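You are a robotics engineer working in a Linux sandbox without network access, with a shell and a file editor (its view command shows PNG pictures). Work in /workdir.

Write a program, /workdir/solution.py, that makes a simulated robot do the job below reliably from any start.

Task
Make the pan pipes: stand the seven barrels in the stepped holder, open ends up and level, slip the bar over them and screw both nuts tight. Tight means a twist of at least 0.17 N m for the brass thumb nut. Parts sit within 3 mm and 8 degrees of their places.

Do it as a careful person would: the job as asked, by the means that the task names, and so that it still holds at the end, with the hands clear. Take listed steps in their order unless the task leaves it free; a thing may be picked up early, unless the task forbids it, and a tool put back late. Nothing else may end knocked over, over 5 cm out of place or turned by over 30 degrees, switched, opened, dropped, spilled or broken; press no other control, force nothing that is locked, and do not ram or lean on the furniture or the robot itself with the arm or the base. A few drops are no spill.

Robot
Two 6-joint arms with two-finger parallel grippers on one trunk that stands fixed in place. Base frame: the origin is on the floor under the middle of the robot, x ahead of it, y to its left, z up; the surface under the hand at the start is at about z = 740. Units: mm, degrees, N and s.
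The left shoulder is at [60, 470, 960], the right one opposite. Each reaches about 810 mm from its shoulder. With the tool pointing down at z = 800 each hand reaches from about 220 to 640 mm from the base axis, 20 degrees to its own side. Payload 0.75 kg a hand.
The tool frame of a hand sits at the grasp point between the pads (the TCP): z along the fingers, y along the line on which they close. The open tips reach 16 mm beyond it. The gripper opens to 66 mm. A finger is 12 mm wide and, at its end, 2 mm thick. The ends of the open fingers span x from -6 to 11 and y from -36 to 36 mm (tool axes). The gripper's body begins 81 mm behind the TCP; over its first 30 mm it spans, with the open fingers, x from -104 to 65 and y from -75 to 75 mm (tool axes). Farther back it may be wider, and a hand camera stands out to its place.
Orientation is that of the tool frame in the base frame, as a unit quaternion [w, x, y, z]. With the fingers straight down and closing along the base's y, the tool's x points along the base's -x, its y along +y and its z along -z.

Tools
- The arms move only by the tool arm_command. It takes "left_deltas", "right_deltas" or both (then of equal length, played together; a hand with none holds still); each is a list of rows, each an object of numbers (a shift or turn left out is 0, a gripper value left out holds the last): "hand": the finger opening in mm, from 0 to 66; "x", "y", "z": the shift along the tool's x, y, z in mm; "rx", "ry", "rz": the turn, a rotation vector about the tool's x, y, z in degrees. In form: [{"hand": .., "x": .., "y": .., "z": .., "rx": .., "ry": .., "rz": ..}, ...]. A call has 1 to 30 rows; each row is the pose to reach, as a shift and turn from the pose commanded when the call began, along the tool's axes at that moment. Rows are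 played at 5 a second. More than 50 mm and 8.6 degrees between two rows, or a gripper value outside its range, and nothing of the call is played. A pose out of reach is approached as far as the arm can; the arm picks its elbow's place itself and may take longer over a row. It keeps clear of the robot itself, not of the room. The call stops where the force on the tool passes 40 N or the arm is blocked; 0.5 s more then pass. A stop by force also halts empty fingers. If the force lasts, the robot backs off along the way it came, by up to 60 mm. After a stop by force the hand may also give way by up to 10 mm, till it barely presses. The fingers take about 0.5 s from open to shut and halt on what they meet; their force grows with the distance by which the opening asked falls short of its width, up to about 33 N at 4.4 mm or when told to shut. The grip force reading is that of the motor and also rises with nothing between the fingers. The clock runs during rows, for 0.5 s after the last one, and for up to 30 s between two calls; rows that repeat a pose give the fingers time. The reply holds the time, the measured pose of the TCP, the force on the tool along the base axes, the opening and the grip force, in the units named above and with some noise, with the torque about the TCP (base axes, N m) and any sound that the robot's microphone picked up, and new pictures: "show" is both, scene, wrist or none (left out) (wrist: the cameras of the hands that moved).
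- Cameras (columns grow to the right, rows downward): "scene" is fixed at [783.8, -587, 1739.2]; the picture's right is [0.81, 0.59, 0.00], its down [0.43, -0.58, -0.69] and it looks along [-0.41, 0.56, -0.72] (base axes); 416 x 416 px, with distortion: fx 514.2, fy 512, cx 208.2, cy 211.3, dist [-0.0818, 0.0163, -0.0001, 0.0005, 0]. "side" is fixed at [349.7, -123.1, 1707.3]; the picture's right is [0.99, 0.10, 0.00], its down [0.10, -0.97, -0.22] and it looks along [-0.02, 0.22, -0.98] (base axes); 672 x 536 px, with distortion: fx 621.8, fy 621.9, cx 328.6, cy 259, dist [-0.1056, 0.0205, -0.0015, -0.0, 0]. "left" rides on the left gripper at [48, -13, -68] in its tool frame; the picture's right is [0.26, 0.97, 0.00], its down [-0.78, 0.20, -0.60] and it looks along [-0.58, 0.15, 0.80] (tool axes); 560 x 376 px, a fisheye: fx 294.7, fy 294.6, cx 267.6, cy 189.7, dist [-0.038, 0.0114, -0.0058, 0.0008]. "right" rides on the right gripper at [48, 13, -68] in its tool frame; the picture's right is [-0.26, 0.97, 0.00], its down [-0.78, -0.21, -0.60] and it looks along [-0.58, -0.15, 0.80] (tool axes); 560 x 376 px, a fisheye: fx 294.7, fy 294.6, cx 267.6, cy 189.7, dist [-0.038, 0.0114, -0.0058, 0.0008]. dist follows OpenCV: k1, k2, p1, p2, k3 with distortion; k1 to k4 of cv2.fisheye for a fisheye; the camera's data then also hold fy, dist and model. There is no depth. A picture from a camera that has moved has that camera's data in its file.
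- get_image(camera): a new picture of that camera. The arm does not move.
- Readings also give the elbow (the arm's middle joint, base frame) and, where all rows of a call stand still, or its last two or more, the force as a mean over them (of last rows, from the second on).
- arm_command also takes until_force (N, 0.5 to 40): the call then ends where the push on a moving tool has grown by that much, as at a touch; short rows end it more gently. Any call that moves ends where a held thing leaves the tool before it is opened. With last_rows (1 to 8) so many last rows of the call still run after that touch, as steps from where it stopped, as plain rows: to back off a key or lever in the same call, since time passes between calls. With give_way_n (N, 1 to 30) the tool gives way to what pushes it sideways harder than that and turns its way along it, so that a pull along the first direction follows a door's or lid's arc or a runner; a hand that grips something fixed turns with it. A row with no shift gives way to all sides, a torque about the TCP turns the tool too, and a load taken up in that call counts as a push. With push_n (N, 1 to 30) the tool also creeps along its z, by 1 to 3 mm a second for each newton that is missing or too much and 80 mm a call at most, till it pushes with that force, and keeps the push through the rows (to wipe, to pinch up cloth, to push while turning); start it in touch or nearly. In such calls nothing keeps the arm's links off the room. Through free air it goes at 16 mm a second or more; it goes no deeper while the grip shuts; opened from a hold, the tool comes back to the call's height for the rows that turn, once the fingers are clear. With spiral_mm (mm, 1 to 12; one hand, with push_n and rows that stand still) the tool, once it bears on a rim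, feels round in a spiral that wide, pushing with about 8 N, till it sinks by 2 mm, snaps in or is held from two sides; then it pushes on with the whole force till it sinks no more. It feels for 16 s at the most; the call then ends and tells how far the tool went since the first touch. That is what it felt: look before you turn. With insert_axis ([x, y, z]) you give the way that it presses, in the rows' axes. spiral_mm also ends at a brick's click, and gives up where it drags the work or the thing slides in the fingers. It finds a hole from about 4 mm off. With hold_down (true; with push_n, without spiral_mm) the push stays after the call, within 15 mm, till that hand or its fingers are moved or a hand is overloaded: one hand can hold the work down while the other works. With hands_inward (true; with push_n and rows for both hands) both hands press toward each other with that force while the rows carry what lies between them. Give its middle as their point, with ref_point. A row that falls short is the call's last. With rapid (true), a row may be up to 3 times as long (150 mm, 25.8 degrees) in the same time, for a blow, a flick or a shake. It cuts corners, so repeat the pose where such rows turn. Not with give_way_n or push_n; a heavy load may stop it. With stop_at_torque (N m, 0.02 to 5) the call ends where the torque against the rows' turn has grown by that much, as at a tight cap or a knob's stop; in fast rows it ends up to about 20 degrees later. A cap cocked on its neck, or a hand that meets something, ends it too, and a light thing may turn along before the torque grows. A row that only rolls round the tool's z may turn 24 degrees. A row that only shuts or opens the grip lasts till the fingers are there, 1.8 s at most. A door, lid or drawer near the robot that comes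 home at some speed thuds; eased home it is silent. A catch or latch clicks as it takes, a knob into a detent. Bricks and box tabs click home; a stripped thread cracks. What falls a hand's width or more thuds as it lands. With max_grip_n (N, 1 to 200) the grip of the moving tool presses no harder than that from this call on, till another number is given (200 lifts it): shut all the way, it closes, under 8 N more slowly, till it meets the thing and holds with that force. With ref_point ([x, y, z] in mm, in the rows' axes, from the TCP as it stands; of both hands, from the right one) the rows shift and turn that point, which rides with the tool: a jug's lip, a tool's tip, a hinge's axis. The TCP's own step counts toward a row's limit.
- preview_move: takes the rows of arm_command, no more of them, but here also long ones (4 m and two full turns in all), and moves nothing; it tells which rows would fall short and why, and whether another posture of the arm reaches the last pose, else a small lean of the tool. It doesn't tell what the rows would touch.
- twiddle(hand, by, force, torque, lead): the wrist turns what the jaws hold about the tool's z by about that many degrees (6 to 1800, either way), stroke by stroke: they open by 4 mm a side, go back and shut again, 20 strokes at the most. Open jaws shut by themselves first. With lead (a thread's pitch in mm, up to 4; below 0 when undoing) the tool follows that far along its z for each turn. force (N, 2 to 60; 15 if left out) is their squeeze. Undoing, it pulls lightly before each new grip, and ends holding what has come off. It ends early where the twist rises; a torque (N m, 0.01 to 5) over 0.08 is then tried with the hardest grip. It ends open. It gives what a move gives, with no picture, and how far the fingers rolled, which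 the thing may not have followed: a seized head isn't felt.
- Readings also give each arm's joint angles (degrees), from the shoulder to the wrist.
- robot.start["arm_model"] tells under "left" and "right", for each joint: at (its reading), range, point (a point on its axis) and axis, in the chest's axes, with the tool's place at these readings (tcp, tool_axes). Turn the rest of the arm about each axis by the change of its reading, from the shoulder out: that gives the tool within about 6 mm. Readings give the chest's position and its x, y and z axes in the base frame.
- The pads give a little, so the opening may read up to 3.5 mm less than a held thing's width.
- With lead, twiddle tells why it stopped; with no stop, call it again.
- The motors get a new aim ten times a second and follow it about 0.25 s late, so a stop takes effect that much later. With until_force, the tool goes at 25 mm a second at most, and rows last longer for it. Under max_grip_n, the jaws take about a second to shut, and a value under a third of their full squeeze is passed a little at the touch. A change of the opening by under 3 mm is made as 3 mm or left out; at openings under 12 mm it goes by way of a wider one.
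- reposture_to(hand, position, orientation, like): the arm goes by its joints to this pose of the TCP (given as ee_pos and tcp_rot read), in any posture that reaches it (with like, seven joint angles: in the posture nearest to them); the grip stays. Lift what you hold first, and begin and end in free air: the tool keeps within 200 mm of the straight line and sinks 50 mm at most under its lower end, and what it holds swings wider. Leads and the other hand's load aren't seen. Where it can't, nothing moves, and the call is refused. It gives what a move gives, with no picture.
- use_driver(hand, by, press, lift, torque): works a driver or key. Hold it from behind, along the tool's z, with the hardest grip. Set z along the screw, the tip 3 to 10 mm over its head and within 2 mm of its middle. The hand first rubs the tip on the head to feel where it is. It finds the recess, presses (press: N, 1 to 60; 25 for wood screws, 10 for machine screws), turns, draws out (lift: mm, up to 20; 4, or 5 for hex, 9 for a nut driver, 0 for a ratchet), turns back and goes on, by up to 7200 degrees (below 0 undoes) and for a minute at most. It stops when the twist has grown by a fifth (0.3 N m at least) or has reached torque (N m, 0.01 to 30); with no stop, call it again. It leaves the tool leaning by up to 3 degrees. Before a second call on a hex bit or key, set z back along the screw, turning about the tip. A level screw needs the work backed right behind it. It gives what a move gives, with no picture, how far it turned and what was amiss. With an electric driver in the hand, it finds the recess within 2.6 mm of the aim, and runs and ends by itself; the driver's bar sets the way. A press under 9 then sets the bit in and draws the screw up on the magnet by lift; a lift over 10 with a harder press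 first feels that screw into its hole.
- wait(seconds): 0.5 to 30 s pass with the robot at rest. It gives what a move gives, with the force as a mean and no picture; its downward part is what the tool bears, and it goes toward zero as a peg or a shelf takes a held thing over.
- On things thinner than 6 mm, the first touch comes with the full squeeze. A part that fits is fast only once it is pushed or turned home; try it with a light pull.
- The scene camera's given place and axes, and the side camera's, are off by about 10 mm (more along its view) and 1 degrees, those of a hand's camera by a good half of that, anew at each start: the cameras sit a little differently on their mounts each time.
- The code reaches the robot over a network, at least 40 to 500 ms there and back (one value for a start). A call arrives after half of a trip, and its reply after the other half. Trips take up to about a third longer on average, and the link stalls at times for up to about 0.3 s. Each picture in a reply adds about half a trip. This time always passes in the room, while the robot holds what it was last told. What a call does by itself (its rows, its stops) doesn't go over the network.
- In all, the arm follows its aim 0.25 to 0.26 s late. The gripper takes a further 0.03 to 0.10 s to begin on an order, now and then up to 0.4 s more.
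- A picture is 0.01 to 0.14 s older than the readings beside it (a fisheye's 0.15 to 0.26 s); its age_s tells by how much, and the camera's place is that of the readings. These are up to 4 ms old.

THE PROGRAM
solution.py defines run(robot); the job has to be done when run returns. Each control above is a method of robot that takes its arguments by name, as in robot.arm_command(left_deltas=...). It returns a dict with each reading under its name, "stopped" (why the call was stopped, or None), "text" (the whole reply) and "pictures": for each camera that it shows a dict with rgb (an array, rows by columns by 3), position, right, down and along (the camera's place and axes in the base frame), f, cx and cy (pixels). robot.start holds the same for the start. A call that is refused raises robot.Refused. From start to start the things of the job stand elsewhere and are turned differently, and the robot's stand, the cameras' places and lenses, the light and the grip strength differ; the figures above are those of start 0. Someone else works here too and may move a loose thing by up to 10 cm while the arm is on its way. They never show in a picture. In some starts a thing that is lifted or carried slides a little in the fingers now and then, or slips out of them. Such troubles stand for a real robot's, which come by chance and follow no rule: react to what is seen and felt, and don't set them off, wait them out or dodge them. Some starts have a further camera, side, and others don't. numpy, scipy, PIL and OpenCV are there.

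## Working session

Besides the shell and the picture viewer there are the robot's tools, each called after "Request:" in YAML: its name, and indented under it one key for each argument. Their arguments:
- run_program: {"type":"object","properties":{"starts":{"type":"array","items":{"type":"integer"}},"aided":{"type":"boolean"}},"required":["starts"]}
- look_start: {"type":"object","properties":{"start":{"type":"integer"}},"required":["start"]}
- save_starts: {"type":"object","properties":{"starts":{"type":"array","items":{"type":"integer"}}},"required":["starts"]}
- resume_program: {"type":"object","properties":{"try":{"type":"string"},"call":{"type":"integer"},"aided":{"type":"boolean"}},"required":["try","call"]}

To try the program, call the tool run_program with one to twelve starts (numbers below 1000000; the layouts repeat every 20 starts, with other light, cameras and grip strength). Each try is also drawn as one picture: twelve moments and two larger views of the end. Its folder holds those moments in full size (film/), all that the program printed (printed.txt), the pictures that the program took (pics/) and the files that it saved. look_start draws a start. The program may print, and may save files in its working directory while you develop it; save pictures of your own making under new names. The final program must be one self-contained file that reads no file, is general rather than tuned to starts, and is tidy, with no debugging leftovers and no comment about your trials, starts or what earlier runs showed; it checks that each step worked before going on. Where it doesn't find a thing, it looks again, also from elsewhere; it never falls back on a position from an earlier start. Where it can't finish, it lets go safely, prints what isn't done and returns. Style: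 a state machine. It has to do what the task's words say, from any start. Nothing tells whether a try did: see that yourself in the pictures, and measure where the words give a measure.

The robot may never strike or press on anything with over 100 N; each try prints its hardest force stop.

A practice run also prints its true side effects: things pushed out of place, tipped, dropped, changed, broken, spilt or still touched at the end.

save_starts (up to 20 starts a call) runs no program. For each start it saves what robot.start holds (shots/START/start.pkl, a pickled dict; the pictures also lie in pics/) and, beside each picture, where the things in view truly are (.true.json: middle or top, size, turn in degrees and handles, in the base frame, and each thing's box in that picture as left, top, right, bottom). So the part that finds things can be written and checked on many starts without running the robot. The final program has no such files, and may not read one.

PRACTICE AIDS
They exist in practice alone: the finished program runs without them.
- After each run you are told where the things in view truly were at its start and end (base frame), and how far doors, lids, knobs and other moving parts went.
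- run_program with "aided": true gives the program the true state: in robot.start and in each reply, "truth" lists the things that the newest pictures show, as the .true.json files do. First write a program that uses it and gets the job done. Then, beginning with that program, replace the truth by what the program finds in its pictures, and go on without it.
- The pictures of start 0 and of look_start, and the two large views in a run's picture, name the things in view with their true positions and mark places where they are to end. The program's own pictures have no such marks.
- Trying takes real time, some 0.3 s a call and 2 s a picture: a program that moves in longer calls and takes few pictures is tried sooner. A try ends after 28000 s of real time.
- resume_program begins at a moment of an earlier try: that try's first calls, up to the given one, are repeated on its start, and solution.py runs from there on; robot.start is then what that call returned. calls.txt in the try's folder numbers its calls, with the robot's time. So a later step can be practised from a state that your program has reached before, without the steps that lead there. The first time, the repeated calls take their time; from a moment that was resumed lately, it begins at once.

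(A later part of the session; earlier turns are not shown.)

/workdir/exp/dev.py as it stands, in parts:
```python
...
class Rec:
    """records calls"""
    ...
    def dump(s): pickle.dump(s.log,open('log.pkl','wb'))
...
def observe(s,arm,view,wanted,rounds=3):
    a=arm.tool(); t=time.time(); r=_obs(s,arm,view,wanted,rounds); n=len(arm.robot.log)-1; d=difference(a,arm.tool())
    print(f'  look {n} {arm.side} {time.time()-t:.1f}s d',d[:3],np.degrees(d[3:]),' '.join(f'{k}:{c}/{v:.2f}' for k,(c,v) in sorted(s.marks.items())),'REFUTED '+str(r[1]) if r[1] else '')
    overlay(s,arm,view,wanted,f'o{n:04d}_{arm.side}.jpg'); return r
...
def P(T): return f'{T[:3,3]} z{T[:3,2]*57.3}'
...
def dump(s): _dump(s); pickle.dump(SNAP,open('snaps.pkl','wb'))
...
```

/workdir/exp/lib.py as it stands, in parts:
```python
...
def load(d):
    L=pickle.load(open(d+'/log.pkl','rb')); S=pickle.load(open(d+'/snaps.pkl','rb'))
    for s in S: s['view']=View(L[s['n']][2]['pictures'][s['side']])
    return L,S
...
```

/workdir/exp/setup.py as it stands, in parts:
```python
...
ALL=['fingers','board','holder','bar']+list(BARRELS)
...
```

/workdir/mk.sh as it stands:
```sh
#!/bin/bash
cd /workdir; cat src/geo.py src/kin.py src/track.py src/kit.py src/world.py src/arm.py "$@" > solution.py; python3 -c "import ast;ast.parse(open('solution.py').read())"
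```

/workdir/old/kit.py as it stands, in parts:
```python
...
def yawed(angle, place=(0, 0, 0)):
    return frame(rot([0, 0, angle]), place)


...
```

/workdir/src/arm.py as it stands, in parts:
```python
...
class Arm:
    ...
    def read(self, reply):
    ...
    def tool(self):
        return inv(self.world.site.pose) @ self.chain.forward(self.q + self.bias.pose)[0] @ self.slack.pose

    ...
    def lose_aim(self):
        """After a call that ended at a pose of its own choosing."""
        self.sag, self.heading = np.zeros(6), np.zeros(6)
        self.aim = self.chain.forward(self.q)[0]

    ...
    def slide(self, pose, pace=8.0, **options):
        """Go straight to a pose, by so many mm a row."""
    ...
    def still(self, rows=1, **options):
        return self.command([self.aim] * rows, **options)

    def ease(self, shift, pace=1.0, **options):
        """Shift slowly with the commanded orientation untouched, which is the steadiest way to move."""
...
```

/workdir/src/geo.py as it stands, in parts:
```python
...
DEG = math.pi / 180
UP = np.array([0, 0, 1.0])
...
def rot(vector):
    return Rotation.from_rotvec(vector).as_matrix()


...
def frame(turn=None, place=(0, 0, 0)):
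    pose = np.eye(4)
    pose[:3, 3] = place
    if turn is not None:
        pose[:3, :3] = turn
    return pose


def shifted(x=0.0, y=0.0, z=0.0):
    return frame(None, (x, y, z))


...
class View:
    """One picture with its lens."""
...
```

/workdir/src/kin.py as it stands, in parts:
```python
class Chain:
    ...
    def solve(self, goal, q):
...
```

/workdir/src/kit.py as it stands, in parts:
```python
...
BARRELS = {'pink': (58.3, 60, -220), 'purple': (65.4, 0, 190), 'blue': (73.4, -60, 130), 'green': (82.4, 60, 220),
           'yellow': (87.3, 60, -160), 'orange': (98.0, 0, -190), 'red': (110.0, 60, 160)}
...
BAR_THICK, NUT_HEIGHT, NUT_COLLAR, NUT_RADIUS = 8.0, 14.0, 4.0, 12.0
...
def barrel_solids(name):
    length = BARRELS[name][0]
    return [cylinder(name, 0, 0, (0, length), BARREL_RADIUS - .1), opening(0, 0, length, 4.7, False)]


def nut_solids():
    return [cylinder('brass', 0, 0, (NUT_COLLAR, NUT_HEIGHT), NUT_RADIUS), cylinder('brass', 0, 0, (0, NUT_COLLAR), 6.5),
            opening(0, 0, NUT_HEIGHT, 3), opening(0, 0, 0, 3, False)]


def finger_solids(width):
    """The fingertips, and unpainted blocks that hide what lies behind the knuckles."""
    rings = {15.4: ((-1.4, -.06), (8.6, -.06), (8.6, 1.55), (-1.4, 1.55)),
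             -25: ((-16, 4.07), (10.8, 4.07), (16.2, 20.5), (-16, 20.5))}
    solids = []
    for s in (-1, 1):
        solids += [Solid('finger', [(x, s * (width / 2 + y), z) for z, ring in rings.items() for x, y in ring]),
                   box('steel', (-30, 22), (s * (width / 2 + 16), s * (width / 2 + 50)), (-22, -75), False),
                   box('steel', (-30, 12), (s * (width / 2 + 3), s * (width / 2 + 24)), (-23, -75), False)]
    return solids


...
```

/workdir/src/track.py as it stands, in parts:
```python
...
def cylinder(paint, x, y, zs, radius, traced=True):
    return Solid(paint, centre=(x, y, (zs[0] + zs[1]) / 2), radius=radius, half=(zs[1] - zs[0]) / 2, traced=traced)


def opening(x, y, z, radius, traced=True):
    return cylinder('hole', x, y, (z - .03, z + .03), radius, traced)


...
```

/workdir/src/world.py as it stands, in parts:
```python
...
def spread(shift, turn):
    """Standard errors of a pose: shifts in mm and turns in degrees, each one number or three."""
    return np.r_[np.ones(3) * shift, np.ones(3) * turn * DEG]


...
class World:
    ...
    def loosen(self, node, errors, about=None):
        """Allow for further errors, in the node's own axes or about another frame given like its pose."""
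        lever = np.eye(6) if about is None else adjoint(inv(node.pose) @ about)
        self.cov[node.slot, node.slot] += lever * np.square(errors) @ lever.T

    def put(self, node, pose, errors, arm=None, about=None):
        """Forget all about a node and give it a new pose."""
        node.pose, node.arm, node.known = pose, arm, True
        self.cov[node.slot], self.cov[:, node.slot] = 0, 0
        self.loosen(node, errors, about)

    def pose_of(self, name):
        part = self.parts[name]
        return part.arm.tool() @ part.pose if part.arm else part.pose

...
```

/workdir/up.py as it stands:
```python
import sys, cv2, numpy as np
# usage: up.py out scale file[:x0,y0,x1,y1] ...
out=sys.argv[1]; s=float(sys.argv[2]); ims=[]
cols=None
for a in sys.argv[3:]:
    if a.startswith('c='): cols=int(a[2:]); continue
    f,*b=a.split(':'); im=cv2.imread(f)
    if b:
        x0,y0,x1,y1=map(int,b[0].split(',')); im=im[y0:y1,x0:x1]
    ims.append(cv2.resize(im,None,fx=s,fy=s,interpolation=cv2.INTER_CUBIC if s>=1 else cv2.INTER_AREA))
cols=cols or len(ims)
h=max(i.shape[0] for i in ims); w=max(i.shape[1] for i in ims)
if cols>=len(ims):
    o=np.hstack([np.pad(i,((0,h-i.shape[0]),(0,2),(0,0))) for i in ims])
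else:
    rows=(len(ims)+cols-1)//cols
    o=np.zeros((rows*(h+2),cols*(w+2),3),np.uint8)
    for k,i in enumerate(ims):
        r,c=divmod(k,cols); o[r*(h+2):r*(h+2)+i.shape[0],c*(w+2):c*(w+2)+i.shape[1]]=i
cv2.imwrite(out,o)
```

```bash
cd /workdir && cut -c1-260 runs/013_start5/printed.txt | head -60; ls runs/013_start5
```

```text
/workdir/runs/013_start5 True
<class 'list'> [{'name': 'red felt pen barrel', 'centre': [408.0, 205.0, 806.0], 'size': [12.0, 12.0, 110.0], 'yaw': -90.0, 'tilt': 0, 'foot_top_z': [751.0, 861.0]}, {'name': 'orange felt pen barrel', 'centre': [348.0, -145.0, 800.0], 'size': [12.0, 12.0, 98.0
  look 0 left 0.0s d [0. 0. 0.] [0. 0. 0.] fingers:125/1.00 
({'fingers'}, set())
  look 0 right 0.0s d [0. 0. 0.] [0. 0. 0.] fingers:116/0.97 
({'fingers'}, set())
  look 3 left 0.2s d [-15.95  -8.29  -0.25] [ 1.5  -4.01  0.11] bar:121/0.76 blue:31/0.87 board:377/0.94 fingers:115/0.96 green:17/1.00 holder:45/0.67 purple:27/0.78 
  look 4 left 0.2s d [-0.05  0.13  0.11] [-0.01  0.2  -0.01] bar:72/0.82 blue:41/0.63 board:304/0.90 fingers:92/0.96 green:43/0.95 holder:83/0.82 purple:39/0.67 red:60/0.97 
  look 5 left 0.1s d [-0.12  0.22  0.07] [ 0.03 -0.13 -0.01] board:221/0.90 fingers:123/0.97 green:11/1.00 holder:153/0.95 purple:33/0.79 red:61/0.97 
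left off [ 0.41 -0.16  0.08 -1.67 -2.42  0.9 ] mount [ 44.01 -15.64 -69.22] site [355.81  47.51 741.6 ] z[-0.01  0.   57.3 ]
  look 7 left 0.1s d [-1.53  0.23 -2.32] [0.21 0.17 0.16] bar:264/0.84 board:263/0.94 fingers:125/0.99 holder:98/0.97 orange:16/1.00 
  err [-0.08 -0.02 -1.08 -0.01 -0.   -0.  ]
  err [-0.26  0.54  1.18 -0.01 -0.   -0.  ]
width 26.9 31.0
  in hand [ 2.2   0.48 13.83] z[ -0.3    0.14 -57.3 ] [57.3  -0.11 -0.3 ]
  look 12 left 0.2s d [0.28 0.33 0.24] [-0.    0.03 -0.05] bar:219/0.89 board:220/0.94 fingers:91/0.92 holder:86/0.99 orange:14/1.00 
  in hand [ 3.5  -0.   14.29] z[  0.32   3.47 -57.19] [57.3   0.22  0.33]
  look 13 left 0.1s d [ 0.07 -0.08 -0.19] [ 0.04 -0.03 -0.03] bar:216/0.89 board:174/0.91 fingers:83/0.86 holder:238/0.98 orange:20/0.80 pink:2/1.00 
  in hand [ 3.6  -0.06 14.11] z[  0.22   3.77 -57.18] [57.3   0.16  0.23]
  look 15 left 0.1s d [-0.17 -0.59  0.63] [-0.08 -0.03  0.1 ] bar:221/0.84 board:129/0.98 fingers:89/0.91 holder:139/0.91 
  in hand [ 3.6  -0.06 14.14] z[  0.17   3.75 -57.18] [57.3   0.15  0.18] [-0.65  0.26 21.24 -0.4   0.26 20.95]
  look 16 left 0.1s d [ 0.06 -0.17  0.03] [-0.04 -0.02  0.  ] bar:225/0.83 board:127/0.98 fingers:89/0.91 holder:142/0.93 
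  in hand [ 3.62 -0.07 14.16] z[  0.18   3.71 -57.18] [57.3   0.17  0.2 ] [ 0.16  0.47 12.47  0.79  0.48 12.12]
    7 [-0.24  0.34  7.5   1.3   0.34  7.44]
    2 [-0.86  0.69  1.13  0.66  0.7   0.8 ]
  look 19 left 0.2s d [-0.07  0.19 -0.22] [ 0.01 -0.03 -0.05] bar:228/0.78 board:121/0.98 fingers:89/0.90 holder:187/0.92 pink:6/0.67 yellow:9/0.89 
    d 3 [-0.84  0.74 -0.2   0.75  0.75 -0.69] [-1.0, 2.0, 3.0] [(array([ 60., 160.,  66.]), 0, -90.0), (array([   0., -190.,   60.]), 0, -90.0), (array([  60., -160.,   54.]), 0, -90.0), (array([ 60., 220.,  52.]), 0, -90.0), (array([-60., 130.,  48.]), 0, -90
  look 20 left 0.1s d [-0.01  0.1   0.21] [-0.    0.01 -0.09] bar:225/0.77 board:121/0.99 fingers:90/0.88 holder:179/0.95 pink:7/0.71 yellow:6/1.00 
    d 3 [ 0.14  0.67 -2.33  1.04  0.68 -0.81] [-1.1, 2.2, 6.4] [(array([ 60., 160.,  66.]), 0, -90.0), (array([   0., -190.,   60.]), 0, -90.0), (array([  60., -160.,   54.]), 0, -90.0), (array([ 60., 220.,  52.]), 0, -90.0), (array([-60., 130.,  48.]), 0, -90
  look 21 left 0.2s d [-0.06 -0.17  0.31] [-0.01  0.02 -0.07] bar:205/0.80 board:121/0.98 fingers:89/0.90 holder:193/0.88 pink:6/0.67 yellow:14/0.86 
    d 5 [ -0.32   1.45 -10.01  -0.17   1.45  -8.6 ] [-0.7, 1.8, 1.4] [(array([ 60., 160.,  66.]), 0, -90.0), (array([   0., -190.,   60.]), 0, -90.0), (array([  60., -160.,   54.]), 0, -90.0), (array([ 60., 220.,  52.]), 0, -90.0), (array([-60., 130.,  48.]), 
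  look 22 left 0.2s d [ 0.07  0.13 -0.63] [0.04 0.05 0.05] bar:162/0.78 board:119/0.99 fingers:89/0.89 holder:198/0.92 pink:6/0.67 yellow:17/0.88 
    d 5 [  0.06   0.72 -14.43   0.16   0.73 -12.6 ] [-1.0, 2.1, 2.1] [(array([ 60., 160.,  66.]), 0, -90.0), (array([   0., -190.,   60.]), 0, -90.0), (array([  60., -160.,   54.]), 0, -90.0), (array([ 60., 220.,  52.]), 0, -90.0), (array([-60., 130.,  48.]), 
  look 23 left 0.2s d [ 0.09 -0.31  0.16] [-0.03 -0.05 -0.04] bar:182/0.78 board:138/0.99 fingers:87/0.92 holder:203/0.96 pink:6/0.67 yellow:16/0.88 
    d 5 [  0.57   0.84 -19.02   0.3    0.85 -16.99] [-0.8, 0.8, 1.6] [(array([ 60., 160.,  66.]), 0, -90.0), (array([   0., -190.,   60.]), 0, -90.0), (array([  60., -160.,   54.]), 0, -90.0), (array([ 60., 220.,  52.]), 0, -90.0), (array([-60., 130.,  48.]), 
  look 25 left 0.2s d [ 0.14 -0.18  0.04] [0.01 0.04 0.11] bar:181/0.77 board:233/0.96 fingers:121/0.94 holder:198/0.92 pink:12/0.58 yellow:28/0.79 
({'fingers', 'pink', 'yellow', 'holder', 'board', 'bar'}, set()) [ 45.43   0.08 103.02] z[ 1.34  0.51 57.28] [(array([ 60., 160.,  66.]), 0, -90.0), (array([   0., -190.,   60.]), 0, -90.0), (array([  60., -160.,   54.]), 0, -90.0), (array([ 60., 220.,  52.]),
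nut [-57. 200.  18.]
  look 27 left 0.1s d [-0.1   0.62 -0.11] [ 0.02 -0.07  0.03] blue:6/1.00 board:288/0.97 fingers:127/0.86 green:35/0.97 nut:82/0.73 purple:53/0.92 red:72/0.97 
  look 28 left 0.1s d [ 0.01  0.03 -0.02] [ 0.05  0.05 -0.07] board:187/0.99 fingers:128/0.82 nut:115/0.59 purple:63/0.97 red:32/1.00 
[-57.05 199.99  11.11] z[-0.05 -0.07 57.3 ]
  err [ 0.51 -0.02  1.29 -0.    0.   -0.  ]
  err [-0.15  0.2  -0.75 -0.    0.   -0.  ]
width 23.8 30.5
  in hand [-0.55  0.   17.49] z[  0.01  -0.17 -57.3 ]
  look 33 left 0.1s d [0.06 0.23 0.17] [ 0.04 -0.    0.01] board:147/0.98 fingers:99/0.73 nut:134/0.70 purple:63/0.95 red:34/1.00 
  in hand [-0.7   0.04 17.48] z[  3.21  -0.19 -57.21]
  look 36 left 0.1s d [-0.46 -0.48  0.32] [-0.15 -0.06 -0.02] bar:38/0.74 board:226/0.88 fingers:95/0.85 green:41/0.95 holder:81/0.94 nut:128/0.70 purple:39/0.77 red:72/0.93 
  look 37 left 0.1s d [ 0.15  0.2  -0.06] [ 0.06  0.   -0.07] bar:35/0.74 board:218/0.89 fingers:91/0.91 green:47/0.89 holder:83/0.96 nut:133/0.67 purple:11/0.55 red:74/0.92 
  in hand [-0.57  0.07 17.56] z[  3.12  -0.42 -57.21] [-0.84 -0.73 10.77]
    7 [0.7  0.07 6.77]
    2 [0.1  0.81 2.35]
    d 2 [ 0.02  0.77 -0.65] [-0.2, -0.2, 1.8]
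    d 2 [-0.1   1.17 -1.67] [1.2, -0.8, 0.4]
    d 2 [-0.03  0.83 -4.42] [-1.0, 0.2, 3.2]
    d 2 [ 0.16  0.67 -5.59] [1.6, -0.9, 6.0]
  look 44 left 0.1s d [-0.44 -0.28  0.12] [-0.   -0.03 -0.07] bar:28/0.93 board:221/0.94 fingers:98/0.85 green:46/0.89 holder:77/0.96 nut:132/0.55 purple:12/0.50 red:84/0.94 
  in hand [-0.6   0.06 17.48] z[  3.1   -0.41 -57.21] [-0.31  0.23 -5.28] [(array([ 45.,  88., 123.]), 0, -13.0), (array([ -40., -248.,   18.]), 0, 36.0)]
   >> None |  | s rolled: 549.0 strokes: 9 keys ['stopped', 'text', 'time_s', 'fingers rolled', 'strokes', 'truth', 'pictures']
  tool [ 43.97  88.35 130.  ] z[ -3.44   1.63 -57.17] 37.7 172.8 [0.12, 0.03, 0.08] [4.3, -3.5, -1.4] [43.6, 32.3, 0.0, 79.5, 2.8, 74.2, -148.8]
calls.txt
film
film.png
log.pkl
o0000_left.jpg
o0000_right.jpg
o0003_left.jpg
o0004_left.jpg
o0005_left.jpg
o0007_left.jpg
o0012_left.jpg
o0013_left.jpg
o0015_left.jpg
o0016_left.jpg
o0019_left.jpg
o0020_left.jpg
o0021_left.jpg
o0022_left.jpg
o0023_left.jpg
o0025_left.jpg
o0027_left.jpg
o0028_left.jpg
o0033_left.jpg
o0036_left.jpg
o0037_left.jpg
o0044_left.jpg
pics
printed.txt
snaps.pkl
solution.py
```

View /workdir/runs/013_start5/film.png

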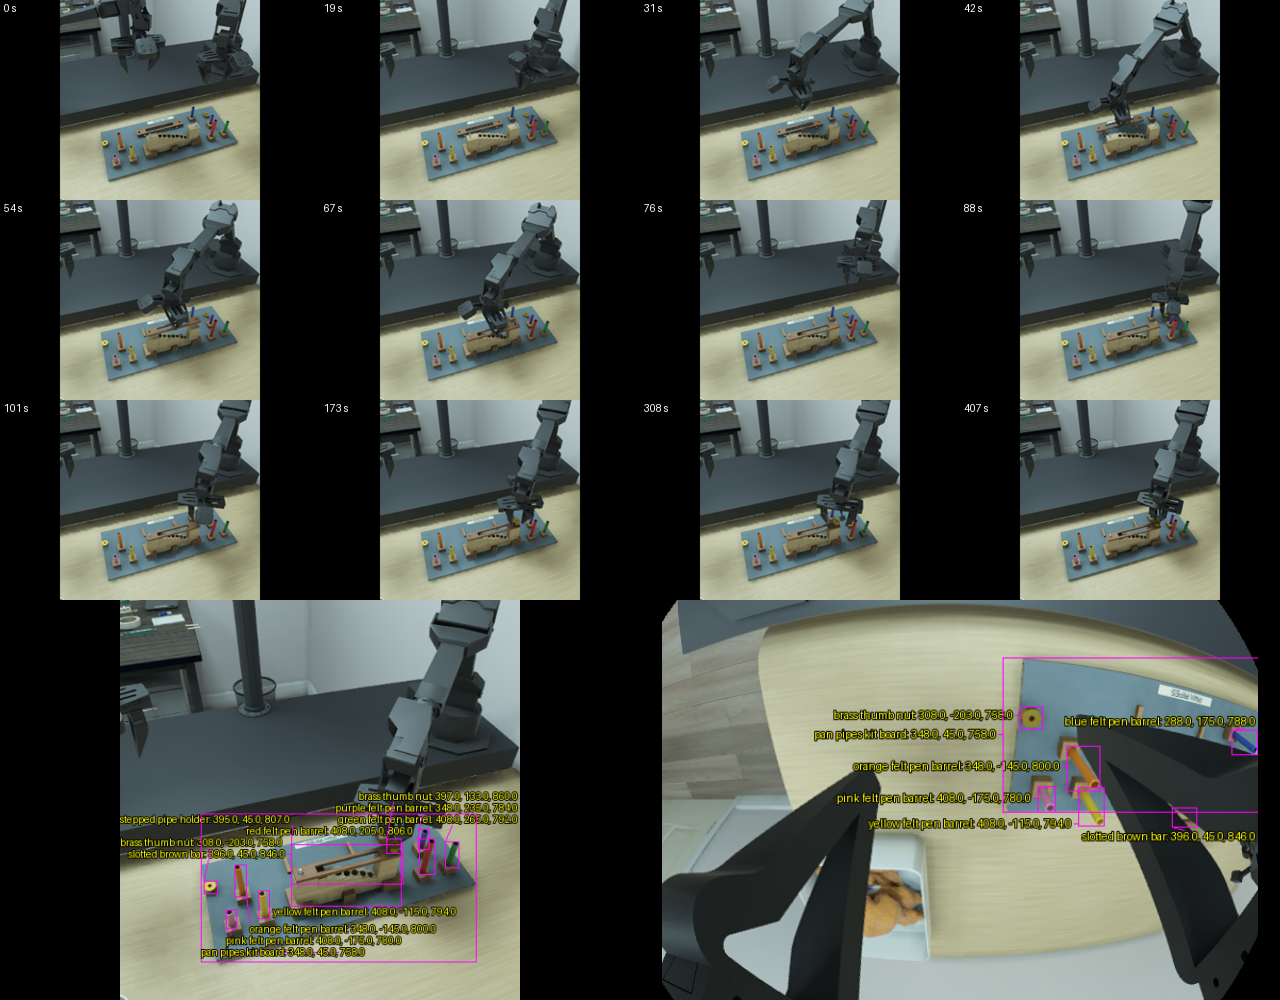

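```bash
cd /workdir && R=runs/013_start5; python3 up.py v/a.png 0.8 $R/o0015_left.jpg $R/o0028_left.jpg $R/o0037_left.jpg $R/o0044_left.jpg c=2; ls $R/pics | head -50
```

```text
000_left.json
000_left.png
000_right.json
000_right.png
000_scene.json
000_scene.png
000_side.json
000_side.png
004_left.json
004_left.png
005_left.json
005_left.png
007_left.json
007_left.png
011_left.json
011_left.png
017_left.json
017_left.png
019_left.json
019_left.png
022_left.json
022_left.png
023_left.json
023_left.png
027_left.json
027_left.png
028_left.json
028_left.png
029_left.json
029_left.png
031_left.json
031_left.png
032_left.json
032_left.png
035_left.json
035_left.png
038_left.json
038_left.png
039_left.json
039_left.png
046_left.json
046_left.png
050_left.json
050_left.png
051_left.json
051_left.png
060_left.json
060_left.png
063_left.json
063_left.png
```

View /workdir/v/a.png

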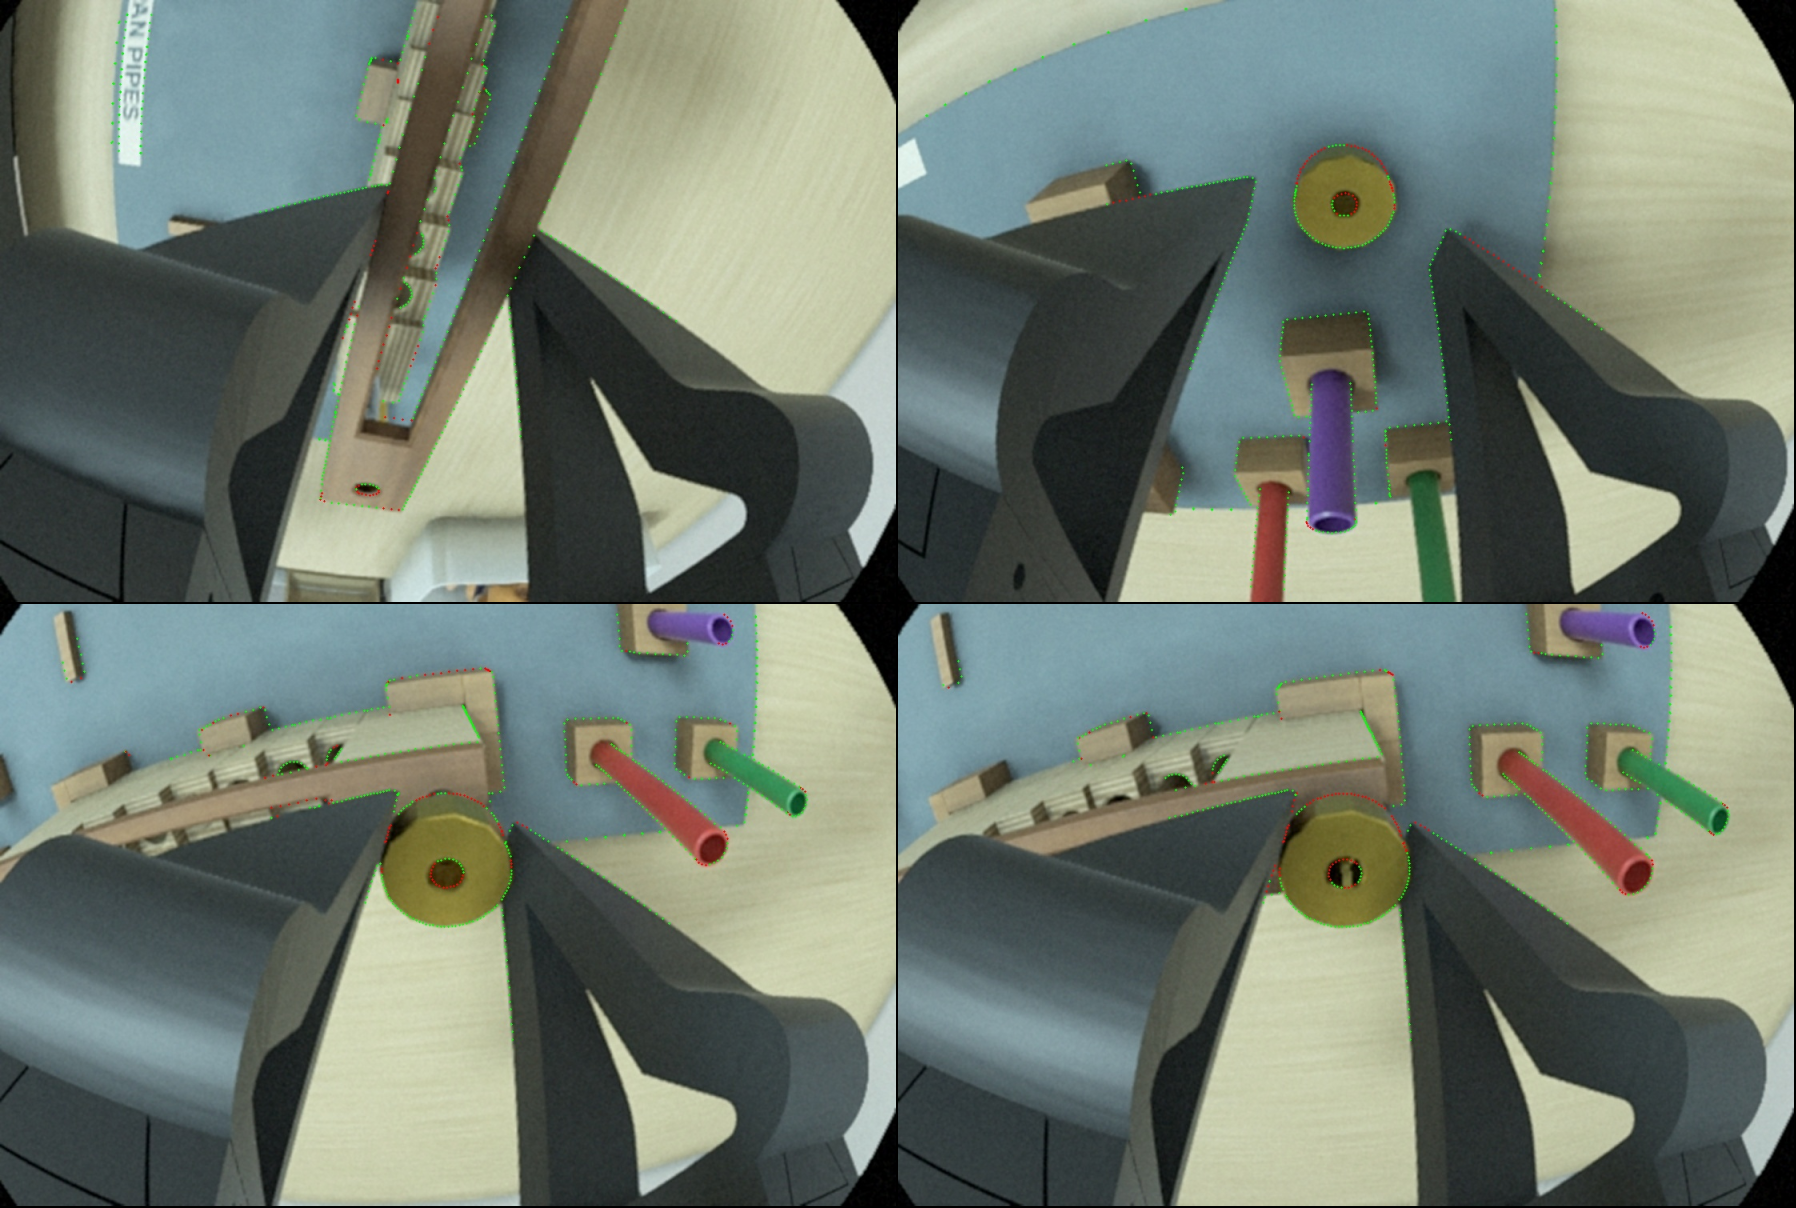

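```bash
cd /workdir && R=runs/013_start5/pics; ls $R | tail -12; python3 up.py v/a.png 4 $R/046_left.png:220,40,340,160 $R/039_left.png:220,20,340,140 $R/051_left.png:220,100,340,220 $R/060_left.png:220,100,340,220 $R/063_left.png:220,100,340,220 $(ls $R/*.png | tail -4 | sed 's/$/:220,100,340,220/' | head -3) c=4
```

```text
060_left.json
060_left.png
063_left.json
063_left.png
066_left.json
066_left.png
069_left.json
069_left.png
072_left.json
072_left.png
074_left.json
074_left.png
```

View /workdir/v/a.png

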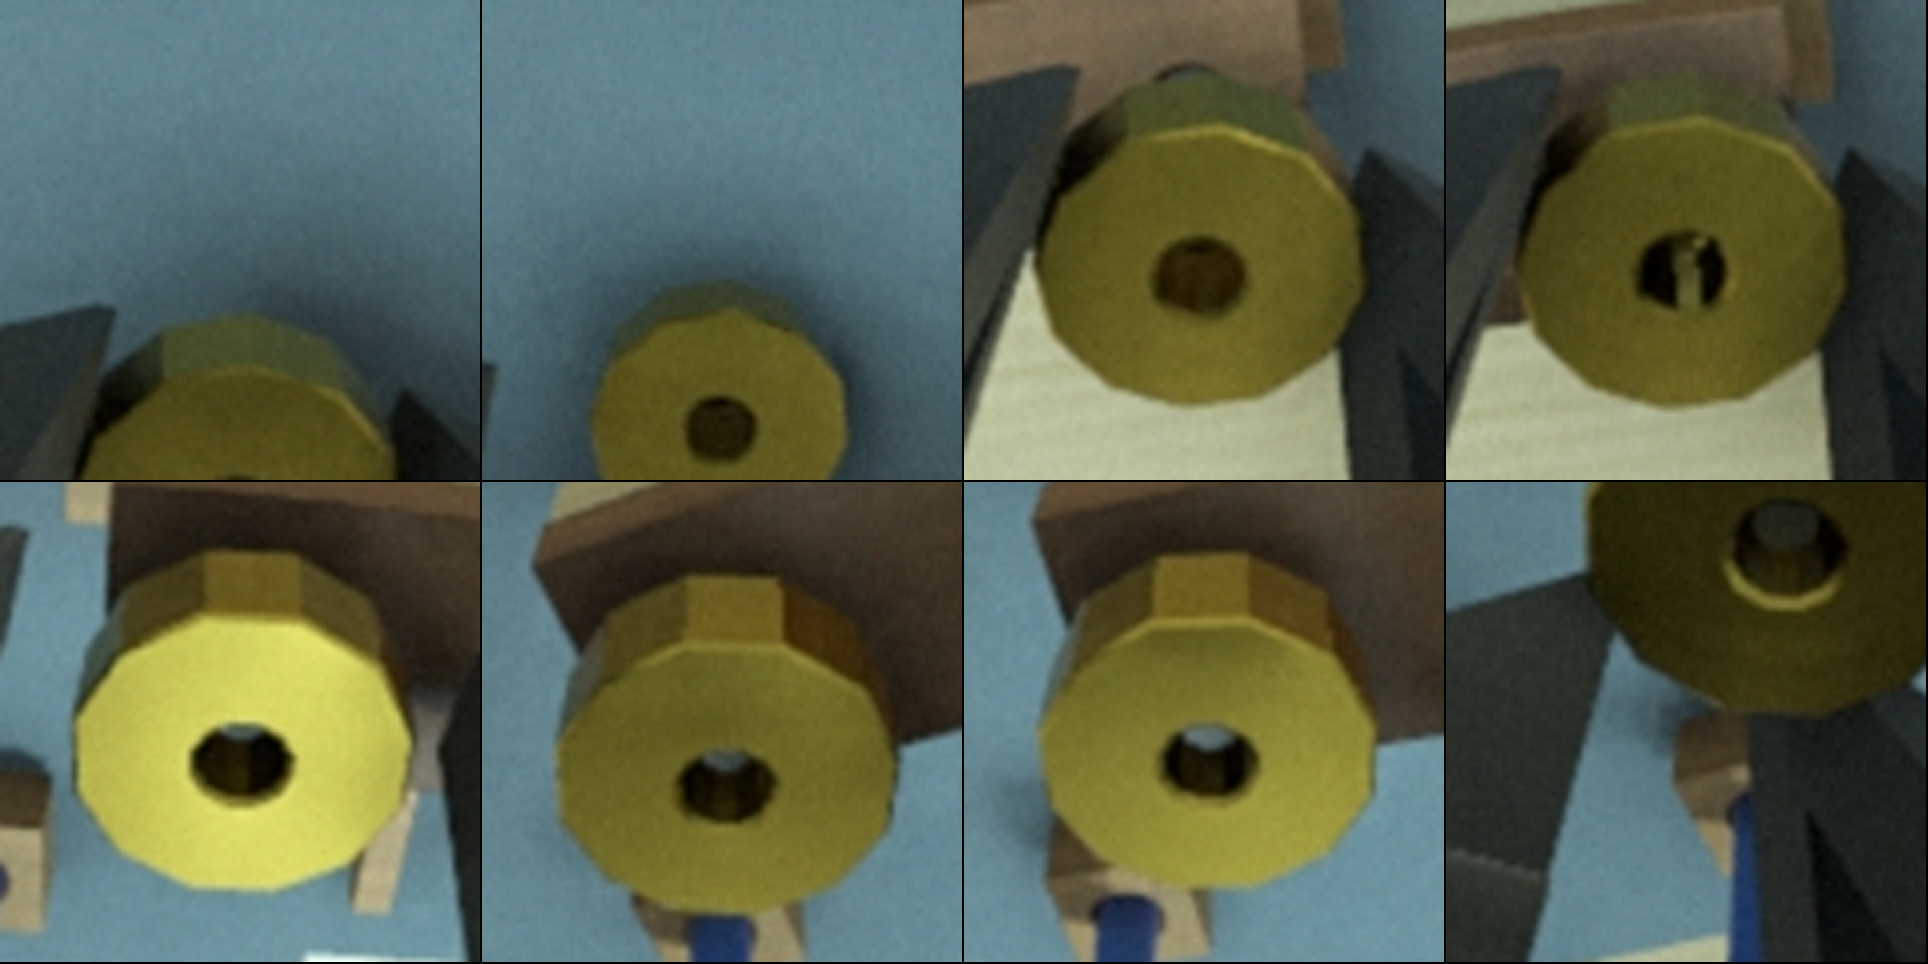

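```bash
cd /workdir && tail -16 runs/013_start5/calls.txt | cut -c1-200; python3 - <<'E'
import re
s=open('/workdir/src/kit.py').read()
a=s.index('def nut_solids'); b=s.index('def finger_solids')
s=s[:a]+'''def nut_solids():
    """The flanks mirror their surroundings, so only the top face and its hole are traced."""
    return [cylinder('brass', 0, 0, (NUT_HEIGHT - .1, NUT_HEIGHT), NUT_RADIUS), opening(0, 0, NUT_HEIGHT, 3.3),
            cylinder('steel', 0, 0, (NUT_COLLAR, NUT_HEIGHT - .1), NUT_RADIUS - .1, False),
            cylinder('steel', 0, 0, (0, NUT_COLLAR), 6.5, False)]


'''+s[b:]
open('/workdir/src/kit.py','w').write(s)
E
cat > exp/t4.py <<'E'
def fresh(b,robot):
    w,a=pickle.loads(b)
    for n,p in w.parts.items():
        p.solids=barrel_solids(n) if n in BARRELS else nut_solids() if 'nut' in n else globals()[n+'_solids']()
    a.robot=robot; a.read(robot.start)
    return w,a
def truth(r,name,b):
    return [(np.array(t['centre'])-b,t['tilt'],t['yaw']) for t in r.get('truth',[]) if name in t['name']]
def run(robot):
    robot=Rec(robot)
    try:
        print(list(robot.start))
        w,a=fresh(pickle.load(open('/workdir/runs/013_start5/snaps.pkl','rb'))[-1]['after'],robot); nut=w.parts['nut']; AL=ALL+['nut']; b=np.array([348,45,740])
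        def roll(by,pace=22,hold=0,**o):
            n=math.ceil(abs(by)/pace); A=a.aim; ps=[A@yawed(by*DEG*k/n) for k in range(1,n+1)]
            r=None
            rows=[{'rz':by*k/n} for k in list(range(1,n+1))+[n]*hold]
            r=robot.arm_command(left_deltas=rows,**o); a.aim=ps[-1]; a.read(r)
            if 'left' in r['pictures']: a.view=View(r['pictures']['left'])
            print(f'   roll {by:.0f} j6 {a.q[5]/DEG:.1f} lag {(a.chain.solve(a.aim,a.q)[5]-a.q[5])/DEG:.2f}',r['left_moment'],r['left_force'],a.width,a.grip,P(a.tool()),r['time_s'],r['stopped'],[l for l in r['text'].split('\n') if 'sound' in l or 'heard' in l])
            if r['stopped']: a.lose_aim()
            return r
        roll(160-a.q[5]/DEG,stop_at_torque=.25)
        a.still(3,hand=36); w.put(nut,w.pose_of('holder')@shifted(0,88,116),spread((.5,.5,1),.3))
        for k in range(10):
            roll(-160-a.q[5]/DEG,hold=1,show='wrist'); w.loosen(nut,spread((.5,.5,.5),0)); w.loosen(w.parts['holder'],spread((.5,.5,.1),.2)); w.observe(a,a.view,AL); print('  nut',P(nut.pose),truth(a.reply,'nut',b)[:1],truth(a.reply,'holder',b))
            e=nut.pose[:3,3]+[0,0,18.4]-a.tool()[:3,3]; print('  e',e)
            if abs(e).max()>.5: a.ease(e)
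            a.still(4,hand=0)
            if nut.pose[2,3]>111.3: r=roll(320,stop_at_torque=.25)
            else:
                for j in range(4):
                    r=roll(80,6,stop_at_torque=.25)
                    if r['stopped']: break
            if r['stopped']:
                for j in range(10): roll(2,hold=2)
                roll(-3)
                a.still(3,hand=36,show='wrist'); print(truth(a.reply,'nut',b)[:1]); break
            a.still(3,hand=36)
        a.slide(shifted(z=50)@a.tool(),5)
    finally: robot.dump()
E
./mk.sh exp/dev.py exp/setup.py exp/t4.py
```

```text
39 103.1 s arm_command
40 104.3 s arm_command
41 105.6 s arm_command
42 106.8 s arm_command
43 108.0 s arm_command
44 108.8 s arm_command
45 172.8 s twiddle
46 172.9 s get_image
47 238.7 s twiddle
48 238.8 s get_image
49 308.0 s twiddle
50 308.1 s get_image
51 393.5 s twiddle
52 393.6 s get_image
53 406.5 s twiddle
54 406.6 s get_image
```

Request:
resume_program:
  try: "013_start5"
  call: 44
  aided: true

```text
start 5: the program crashed; ended at 145 s after 24 calls; force stops 0; side effects: none; picture: runs/014_start5/film.png
truly, at the start (base frame, mm): red felt pen barrel middle [408.0, 205.0, 806.0], turned -90.0 degrees; orange felt pen barrel middle [348.0, -145.0, 800.0], turned -90.0 degrees; yellow felt pen barrel middle [408.0, -115.0, 794.0], turned -90.0 degrees; green felt pen barrel middle [408.0, 265.0, 792.0], turned -90.0 degrees; blue felt pen barrel middle [288.0, 175.0, 788.0], turned -90.0 degrees; purple felt pen barrel middle [348.0, 235.0, 784.0], turned -90.0 degrees; pink felt pen barrel middle [408.0, -175.0, 780.0], turned -90.0 degrees; slotted brown bar middle [298.0, 25.0, 763.0], turned -90.0 degrees; brass thumb nut middle [291.0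, 245.0, 758.0], turned -12.0 degrees; brass thumb nut middle [308.0, -203.0, 758.0], turned 36.0 degrees; stepped pipe holder middle [393.0, 45.0, 806.0], turned -90.0 degrees; pan pipes kit board middle [348.0, 45.0, 758.0], turned -90.0 degrees
truly, at the end (base frame, mm): red felt pen barrel middle [408.0, 205.0, 806.0], turned -90.0 degrees; orange felt pen barrel middle [348.0, -145.0, 800.0], turned -90.0 degrees; yellow felt pen barrel middle [408.0, -115.0, 794.0], turned -90.0 degrees; green felt pen barrel middle [408.0, 265.0, 792.0], turned -90.0 degrees; blue felt pen barrel middle [288.0, 175.0, 788.0], turned -90.0 degrees; purple felt pen barrel middle [348.0, 235.0, 784.0], turned -90.0 degrees; pink felt pen barrel middle [408.0, -175.0, 780.0], turned -90.0 degrees; slotted brown bar middle [394.0, 46.0, 846.0], turned -90.0 degrees; brass thumb nut middle [393.0, 133.0, 862.0], turned 123.0 degrees; brass thumb nut middle [308.0, -203.0, 758.0], turned 36.0 degrees; stepped pipe holder middle [393.0, 45.0, 806.0], turned -90.0 degrees; pan pipes kit board middle [348.0, 45.0, 758.0], turned -90.0 degrees
135.72] z[ -2.36   1.82 -57.22] 132.8 None []
   !reach 18 ['left hand out of reach, approached as far as the arm can: row 1 (row 1: joint 6 at its end (1 is at the shoulder); short by 1.0 mm and 15.0 degrees)']
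   roll 15 j6 -175.1 lag 163.12 [-0.04, -0.1, -0.01] [-2.1, 2.5, 0.6] 36.0 0.5 [ 46.8   70.84 135.66] z[ -2.56   1.88 -57.21] 135.0 None []
  look 18 left 0.1s d [-0.15 -0.21  0.07] [ 0.03 -0.02 -0.05] bar:165/0.77 blue:37/0.68 board:226/0.93 fingers:117/0.93 holder:148/0.89 nut:69/0.84 red:4/1.00 
  nut [ 43.75  87.64 116.51] z[ 0.03  0.02 57.3 ] [(array([ 43.,  89., 123.]), 1, 123.0)] [(array([44.,  1., 67.]), 1, -90.0)]
  e [-2.91 17.01 -0.82]
   !reach 21 ['left hand out of reach, approached as far as the arm can: row 1 (row 1: joint 6 at its end (1 is at the shoulder); short by 1.0 mm and 20.0 degrees)']
   roll 320 j6 -174.9 lag -158.44 [-0.06, -0.01, 0.06] [-5.3, 5.4, 0.1] 0.0 24.2 [ 50.41  55.25 132.15] z[ -2.83   2.34 -57.18] 141.9 None []
   !reach 23 ['left hand out of reach, approached as far as the arm can: row 1 (row 1: joint 6 at its end (1 is at the shoulder); short by 4.0 mm and 15.0 degrees)']
   roll 15 j6 -175.0 lag -173.35 [-0.01, 0.06, 0.07] [0.7, -1.1, 0.3] 36.0 0.1 [ 50.9   55.32 132.1 ] z[ -2.67   2.35 -57.19] 144.6 None []
  look 23 left 0.2s d [-0.82 -0.05  0.98] [ 0.02 -0.45 -0.06] bar:181/0.83 blue:40/0.78 board:210/0.93 fingers:116/0.86 holder:194/0.82 nut:41/0.98 
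  nut [ 44.79  88.11 116.01] z[ 0.04  0.   57.3 ] [(array([ 45.,  88., 122.]), 0, 123.0)] [(array([45.,  0., 66.]), 0, -90.0)]
  e [-5.29 32.84  1.33]
Traceback (most recent call last):
  File "solution.py", line 829, in run
    if abs(e).max()>.5: a.ease(e)
                        ~~~~~~^^^
  File "solution.py", line 720, in ease
    reply = self.command(poses + poses[-1:] * options.pop('hold', 0), **options)
  File "solution.py", line 659, in command
    reply = self.robot.arm_command(**{self.side + '_deltas': rows}, **options)
  File "solution.py", line 736, in g
    o=f(**k); s.log.append((name,k,o))
Refused: the rows must be a list of 1 to 30 entries
```

```bash
cd /workdir && cut -c1-260 runs/014_start5/printed.txt | head -20
```

```text
['stopped', 'text', 'time_s', 'left_ee_pos', 'left_tcp_rot', 'left_force', 'left_mean force', 'left_moment', 'left_grip_width', 'left_grip_force', 'left_joint angles', 'left_elbow', 'right_ee_pos', 'right_tcp_rot', 'right_force', 'right_mean force', 'right_mom
   roll 141 j6 -122.2 lag -0.77 [0.08, -0.13, 0.04] [-1.9, 1.1, 3.5] 23.6 30.8 [ 46.28  87.9  133.38] z[ -3.17   0.72 -57.21] 110.9 None []
   roll -38 j6 -85.9 lag 0.48 [0.05, 0.0, -0.11] [-1.5, 0.9, 0.5] 35.7 0.0 [ 45.56  88.33 132.  ] z[ -3.21   0.86 -57.2 ] 113.6 None []
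  look 3 left 0.1s d [-0.13 -0.18 -0.65] [0.16 0.03 0.02] bar:96/0.74 blue:6/1.00 board:256/0.89 fingers:122/0.88 holder:122/0.79 nut:94/0.73 
  nut [ 44.54  87.4  115.71] z[ 0.05  0.1  57.3 ] [(array([ 45.,  88., 123.]), 0, -156.0)] [(array([45.,  0., 66.]), 0, -90.0)]
  e [-0.9  -0.75  2.77]
   !reach 6 ['left hand out of reach, approached as far as the arm can: row 5 (row 5: joint 6 at its end (1 is at the shoulder); short by 1.0 mm and 16.0 degrees)']
   roll 320 j6 -175.0 lag 129.83 [0.21, -0.02, 0.09] [2.0, -1.5, -1.0] 23.1 31.6 [ 44.17  87.74 131.02] z[ -3.23   1.12 -57.2 ] 118.5 None []
   !reach 8 ['left hand out of reach, approached as far as the arm can: row 1 (row 1: joint 6 at its end (1 is at the shoulder); short by 1.0 mm and 15.0 degrees)']
   roll 15 j6 -175.3 lag 115.02 [-0.06, -0.07, 0.12] [-0.8, 0.7, 0.3] 36.2 0.1 [ 42.74  86.65 130.95] z[ -3.27   1.2  -57.19] 120.5 None []
  look 8 left 0.1s d [0.24 0.15 0.16] [ 0.05 -0.02  0.19] bar:153/0.73 blue:42/0.71 board:256/0.95 fingers:121/0.96 holder:141/0.94 nut:104/0.91 red:18/1.00 
  nut [ 45.22  87.85 116.14] z[ 0.14  0.08 57.3 ] [(array([ 45.,  88., 122.]), 0, 114.0)] [(array([45.,  0., 66.]), 0, -90.0)]
  e [2.25 1.04 3.43]
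   !reach 11 ['left hand out of reach, approached as far as the arm can: row 1 (row 1: joint 6 at its end (1 is at the shoulder); short by 2.0 mm and 20.0 degrees)']
   roll 320 j6 -175.2 lag 154.17 [0.04, -0.11, 0.05] [-3.6, 5.7, -0.9] 21.6 31.0 [ 46.92  83.74 135.93] z[ -2.8    1.6  -57.21] 125.4 None []
   !reach 13 ['left hand out of reach, approached as far as the arm can: row 1 (row 1: joint 6 at its end (1 is at the shoulder); short by 1.0 mm and 15.0 degrees)']
   roll 15 j6 -175.2 lag 138.98 [-0.05, -0.01, -0.02] [-2.9, 4.2, -0.1] 35.7 0.2 [ 43.6   80.51 136.04] z[ -2.77   1.74 -57.21] 127.7 None []
  look 13 left 0.1s d [ 0.5   0.04 -0.36] [-0.04  0.27  0.04] bar:159/0.75 blue:41/0.68 board:247/0.94 fingers:116/0.91 holder:152/0.88 nut:90/0.96 red:16/1.00 
  nut [ 44.54  87.46 116.13] z[ 0.09  0.05 57.3 ] [(array([ 43.,  88., 122.]), 1, 100.0)] [(array([44.,  0., 67.]), 1, -90.0)]
  e [ 0.43  6.91 -1.15]
```

```bash
cd /workdir && python3 - <<'E'
s=open('exp/t4.py').read()
s=s.replace("roll(160-a.q[5]/DEG,stop_at_torque=.25)","roll(160+a.q[5]/DEG,stop_at_torque=.25)").replace("roll(-160-a.q[5]/DEG,hold=1","roll(-160+a.q[5]/DEG,hold=1")
s=s.replace("        for k in range(10):\n            roll","        T=a.tool(); a.slide(frame(rot(np.cross(-T[:3,2],UP))@T[:3,:3],T[:3,3]),1)\n        for k in range(10):\n            roll")
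open('exp/t4.py','w').write(s)
E
./mk.sh exp/dev.py exp/setup.py exp/t4.py
```

```text
(no output)
```

Request:
resume_program:
  try: "013_start5"
  call: 44
  aided: true

```text
start 5: the program ran to its end; ended at 217 s after 50 calls; force stops 0; side effects: none; picture: runs/015_start5/film.png
truly, at the start (base frame, mm): red felt pen barrel middle [408.0, 205.0, 806.0], turned -90.0 degrees; orange felt pen barrel middle [348.0, -145.0, 800.0], turned -90.0 degrees; yellow felt pen barrel middle [408.0, -115.0, 794.0], turned -90.0 degrees; green felt pen barrel middle [408.0, 265.0, 792.0], turned -90.0 degrees; blue felt pen barrel middle [288.0, 175.0, 788.0], turned -90.0 degrees; purple felt pen barrel middle [348.0, 235.0, 784.0], turned -90.0 degrees; pink felt pen barrel middle [408.0, -175.0, 780.0], turned -90.0 degrees; slotted brown bar middle [298.0, 25.0, 763.0], turned -90.0 degrees; brass thumb nut middle [291.0, 245.0, 758.0], turned -12.0 degrees; brass thumb nut middle [308.0, -203.0, 758.0], turned 36.0 degrees; stepped pipe holder middle [393.0, 45.0, 806.0], turned -90.0 degrees; pan pipes kit board middle [348.0, 45.0, 758.0], turned -90.0 degrees
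truly, at the end (base frame, mm): red felt pen barrel middle [408.0, 205.0, 806.0], turned -90.0 degrees; orange felt pen barrel middle [348.0, -145.0, 800.0], turned -90.0 degrees; yellow felt pen barrel middle [408.0, -115.0, 794.0], turned -90.0 degrees; green felt pen barrel middle [408.0, 265.0, 792.0], turned -90.0 degrees; blue felt pen barrel middle [288.0, 175.0, 788.0], turned -90.0 degrees; purple felt pen barrel middle [348.0, 235.0, 784.0], turned -90.0 degrees; pink felt pen barrel middle [408.0, -175.0, 780.0], turned -90.0 degrees; slotted brown bar middle [393.0, 44.0, 846.0], turned -90.0 degrees; brass thumb nut middle [393.0, 133.0, 857.0], turned -36.0 degrees; brass thumb nut middle [308.0, -203.0, 758.0], turned 36.0 degrees; stepped pipe holder middle [393.0, 45.0, 806.0], turned -90.0 degrees; pan pipes kit board middle [348.0, 45.0, 758.0], turned -90.0 degrees
2 -0.67]
   roll 320 j6 -159.6 lag -0.88 [-0.09, 0.16, 0.11] [1.0, -0.5, 2.5] 24.0 31.0 [ 45.75  87.25 131.69] z[  0.65  -0.52 -57.29] 188.0 None []
   roll -320 j6 159.6 lag 0.33 [0.0, -0.08, -0.08] [0.2, 0.5, -1.3] 35.9 0.1 [ 46.59  86.76 131.38] z[  1.01  -0.64 -57.29] 193.2 None []
  look 34 left 0.1s d [ 0.   -0.16 -0.1 ] [ 0.03 -0.09 -0.12] bar:105/0.88 board:328/0.93 fingers:119/0.93 holder:100/0.88 nut:97/0.97 purple:37/0.92 
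  nut [ 45.76  86.5  111.76] z[ 0.33  0.03 57.3 ] [(array([ 45.,  88., 117.]), 0, 53.0)] [(array([45.,  0., 66.]), 0, -90.0)]
  e [-0.84 -0.1  -1.13]
   !stopped 37 stopped in row 6 (left hand): the torque grew by the amount asked; the commanded pose is now the measured one
   roll 320 j6 45.6 lag 154.80 [0.09, 0.09, -0.31] [-2.9, 0.9, 4.4] 16.8 31.3 [ 37.21  87.51 130.4 ] z[ -0.51   0.42 -57.3 ] 198.9 stopped in row 6 (left hand): the torque grew by the amount asked; the commanded pose is now the measured one []
   roll 2 j6 44.7 lag -1.09 [-0.05, -0.09, 0.04] [-3.7, 2.7, 2.6] 16.7 31.5 [ 36.89  87.55 130.39] z[ -0.59   0.46 -57.3 ] 200.1 None []
   roll 2 j6 42.8 lag -1.26 [-0.09, -0.11, -0.03] [-3.9, 2.2, 3.2] 16.0 30.8 [ 36.59  87.82 130.55] z[ -0.69   0.5  -57.29] 201.3 None []
   roll 2 j6 41.1 lag -1.50 [0.04, 0.06, 0.17] [-4.8, 2.2, 6.7] 15.8 30.7 [ 36.32  88.04 130.49] z[ -0.73   0.54 -57.29] 202.5 None []
   roll 2 j6 39.5 lag -1.89 [-0.04, 0.05, 0.39] [-3.0, 1.6, 6.1] 15.6 31.0 [ 36.32  88.13 130.54] z[ -0.7    0.54 -57.29] 203.8 None []
   roll 2 j6 37.6 lag -2.06 [-0.14, -0.08, 0.44] [-6.2, 4.4, 6.1] 15.6 30.3 [ 36.32  88.48 130.28] z[ -0.75   0.55 -57.29] 205.0 None []
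   roll 2 j6 35.5 lag -1.97 [-0.16, -0.08, 0.41] [-7.0, 6.3, 3.4] 15.6 31.0 [ 36.24  88.98 130.26] z[ -0.81   0.65 -57.29] 206.2 None []
   roll 2 j6 33.0 lag -1.41 [-0.21, -0.07, 0.15] [-8.8, 8.5, 4.6] 14.6 30.6 [ 36.04  89.9  130.45] z[ -0.88   0.85 -57.29] 207.4 None []
   roll 2 j6 31.0 lag -1.42 [-0.12, -0.1, 0.16] [-6.8, 6.6, 6.1] 13.6 30.8 [ 35.84  90.29 130.45] z[ -1.08   0.85 -57.28] 208.7 None []
   roll 2 j6 29.2 lag -1.66 [-0.17, -0.04, 0.18] [-7.7, 6.9, 5.7] 12.8 31.2 [ 35.68  90.99 130.4 ] z[ -1.15   1.02 -57.28] 209.9 None []
   roll 2 j6 27.1 lag -1.56 [-0.07, -0.04, 0.2] [-7.0, 6.4, 7.6] 12.1 31.0 [ 35.6   91.47 130.37] z[ -1.16   1.07 -57.28] 211.1 None []
   roll -3 j6 29.0 lag -0.42 [-0.05, 0.03, -0.3] [-7.4, 7.4, 5.8] 11.9 31.0 [ 35.38  91.33 130.38] z[ -1.02   1.22 -57.28] 211.9 None []
[(array([ 45.,  88., 117.]), 0, -36.0)]
```

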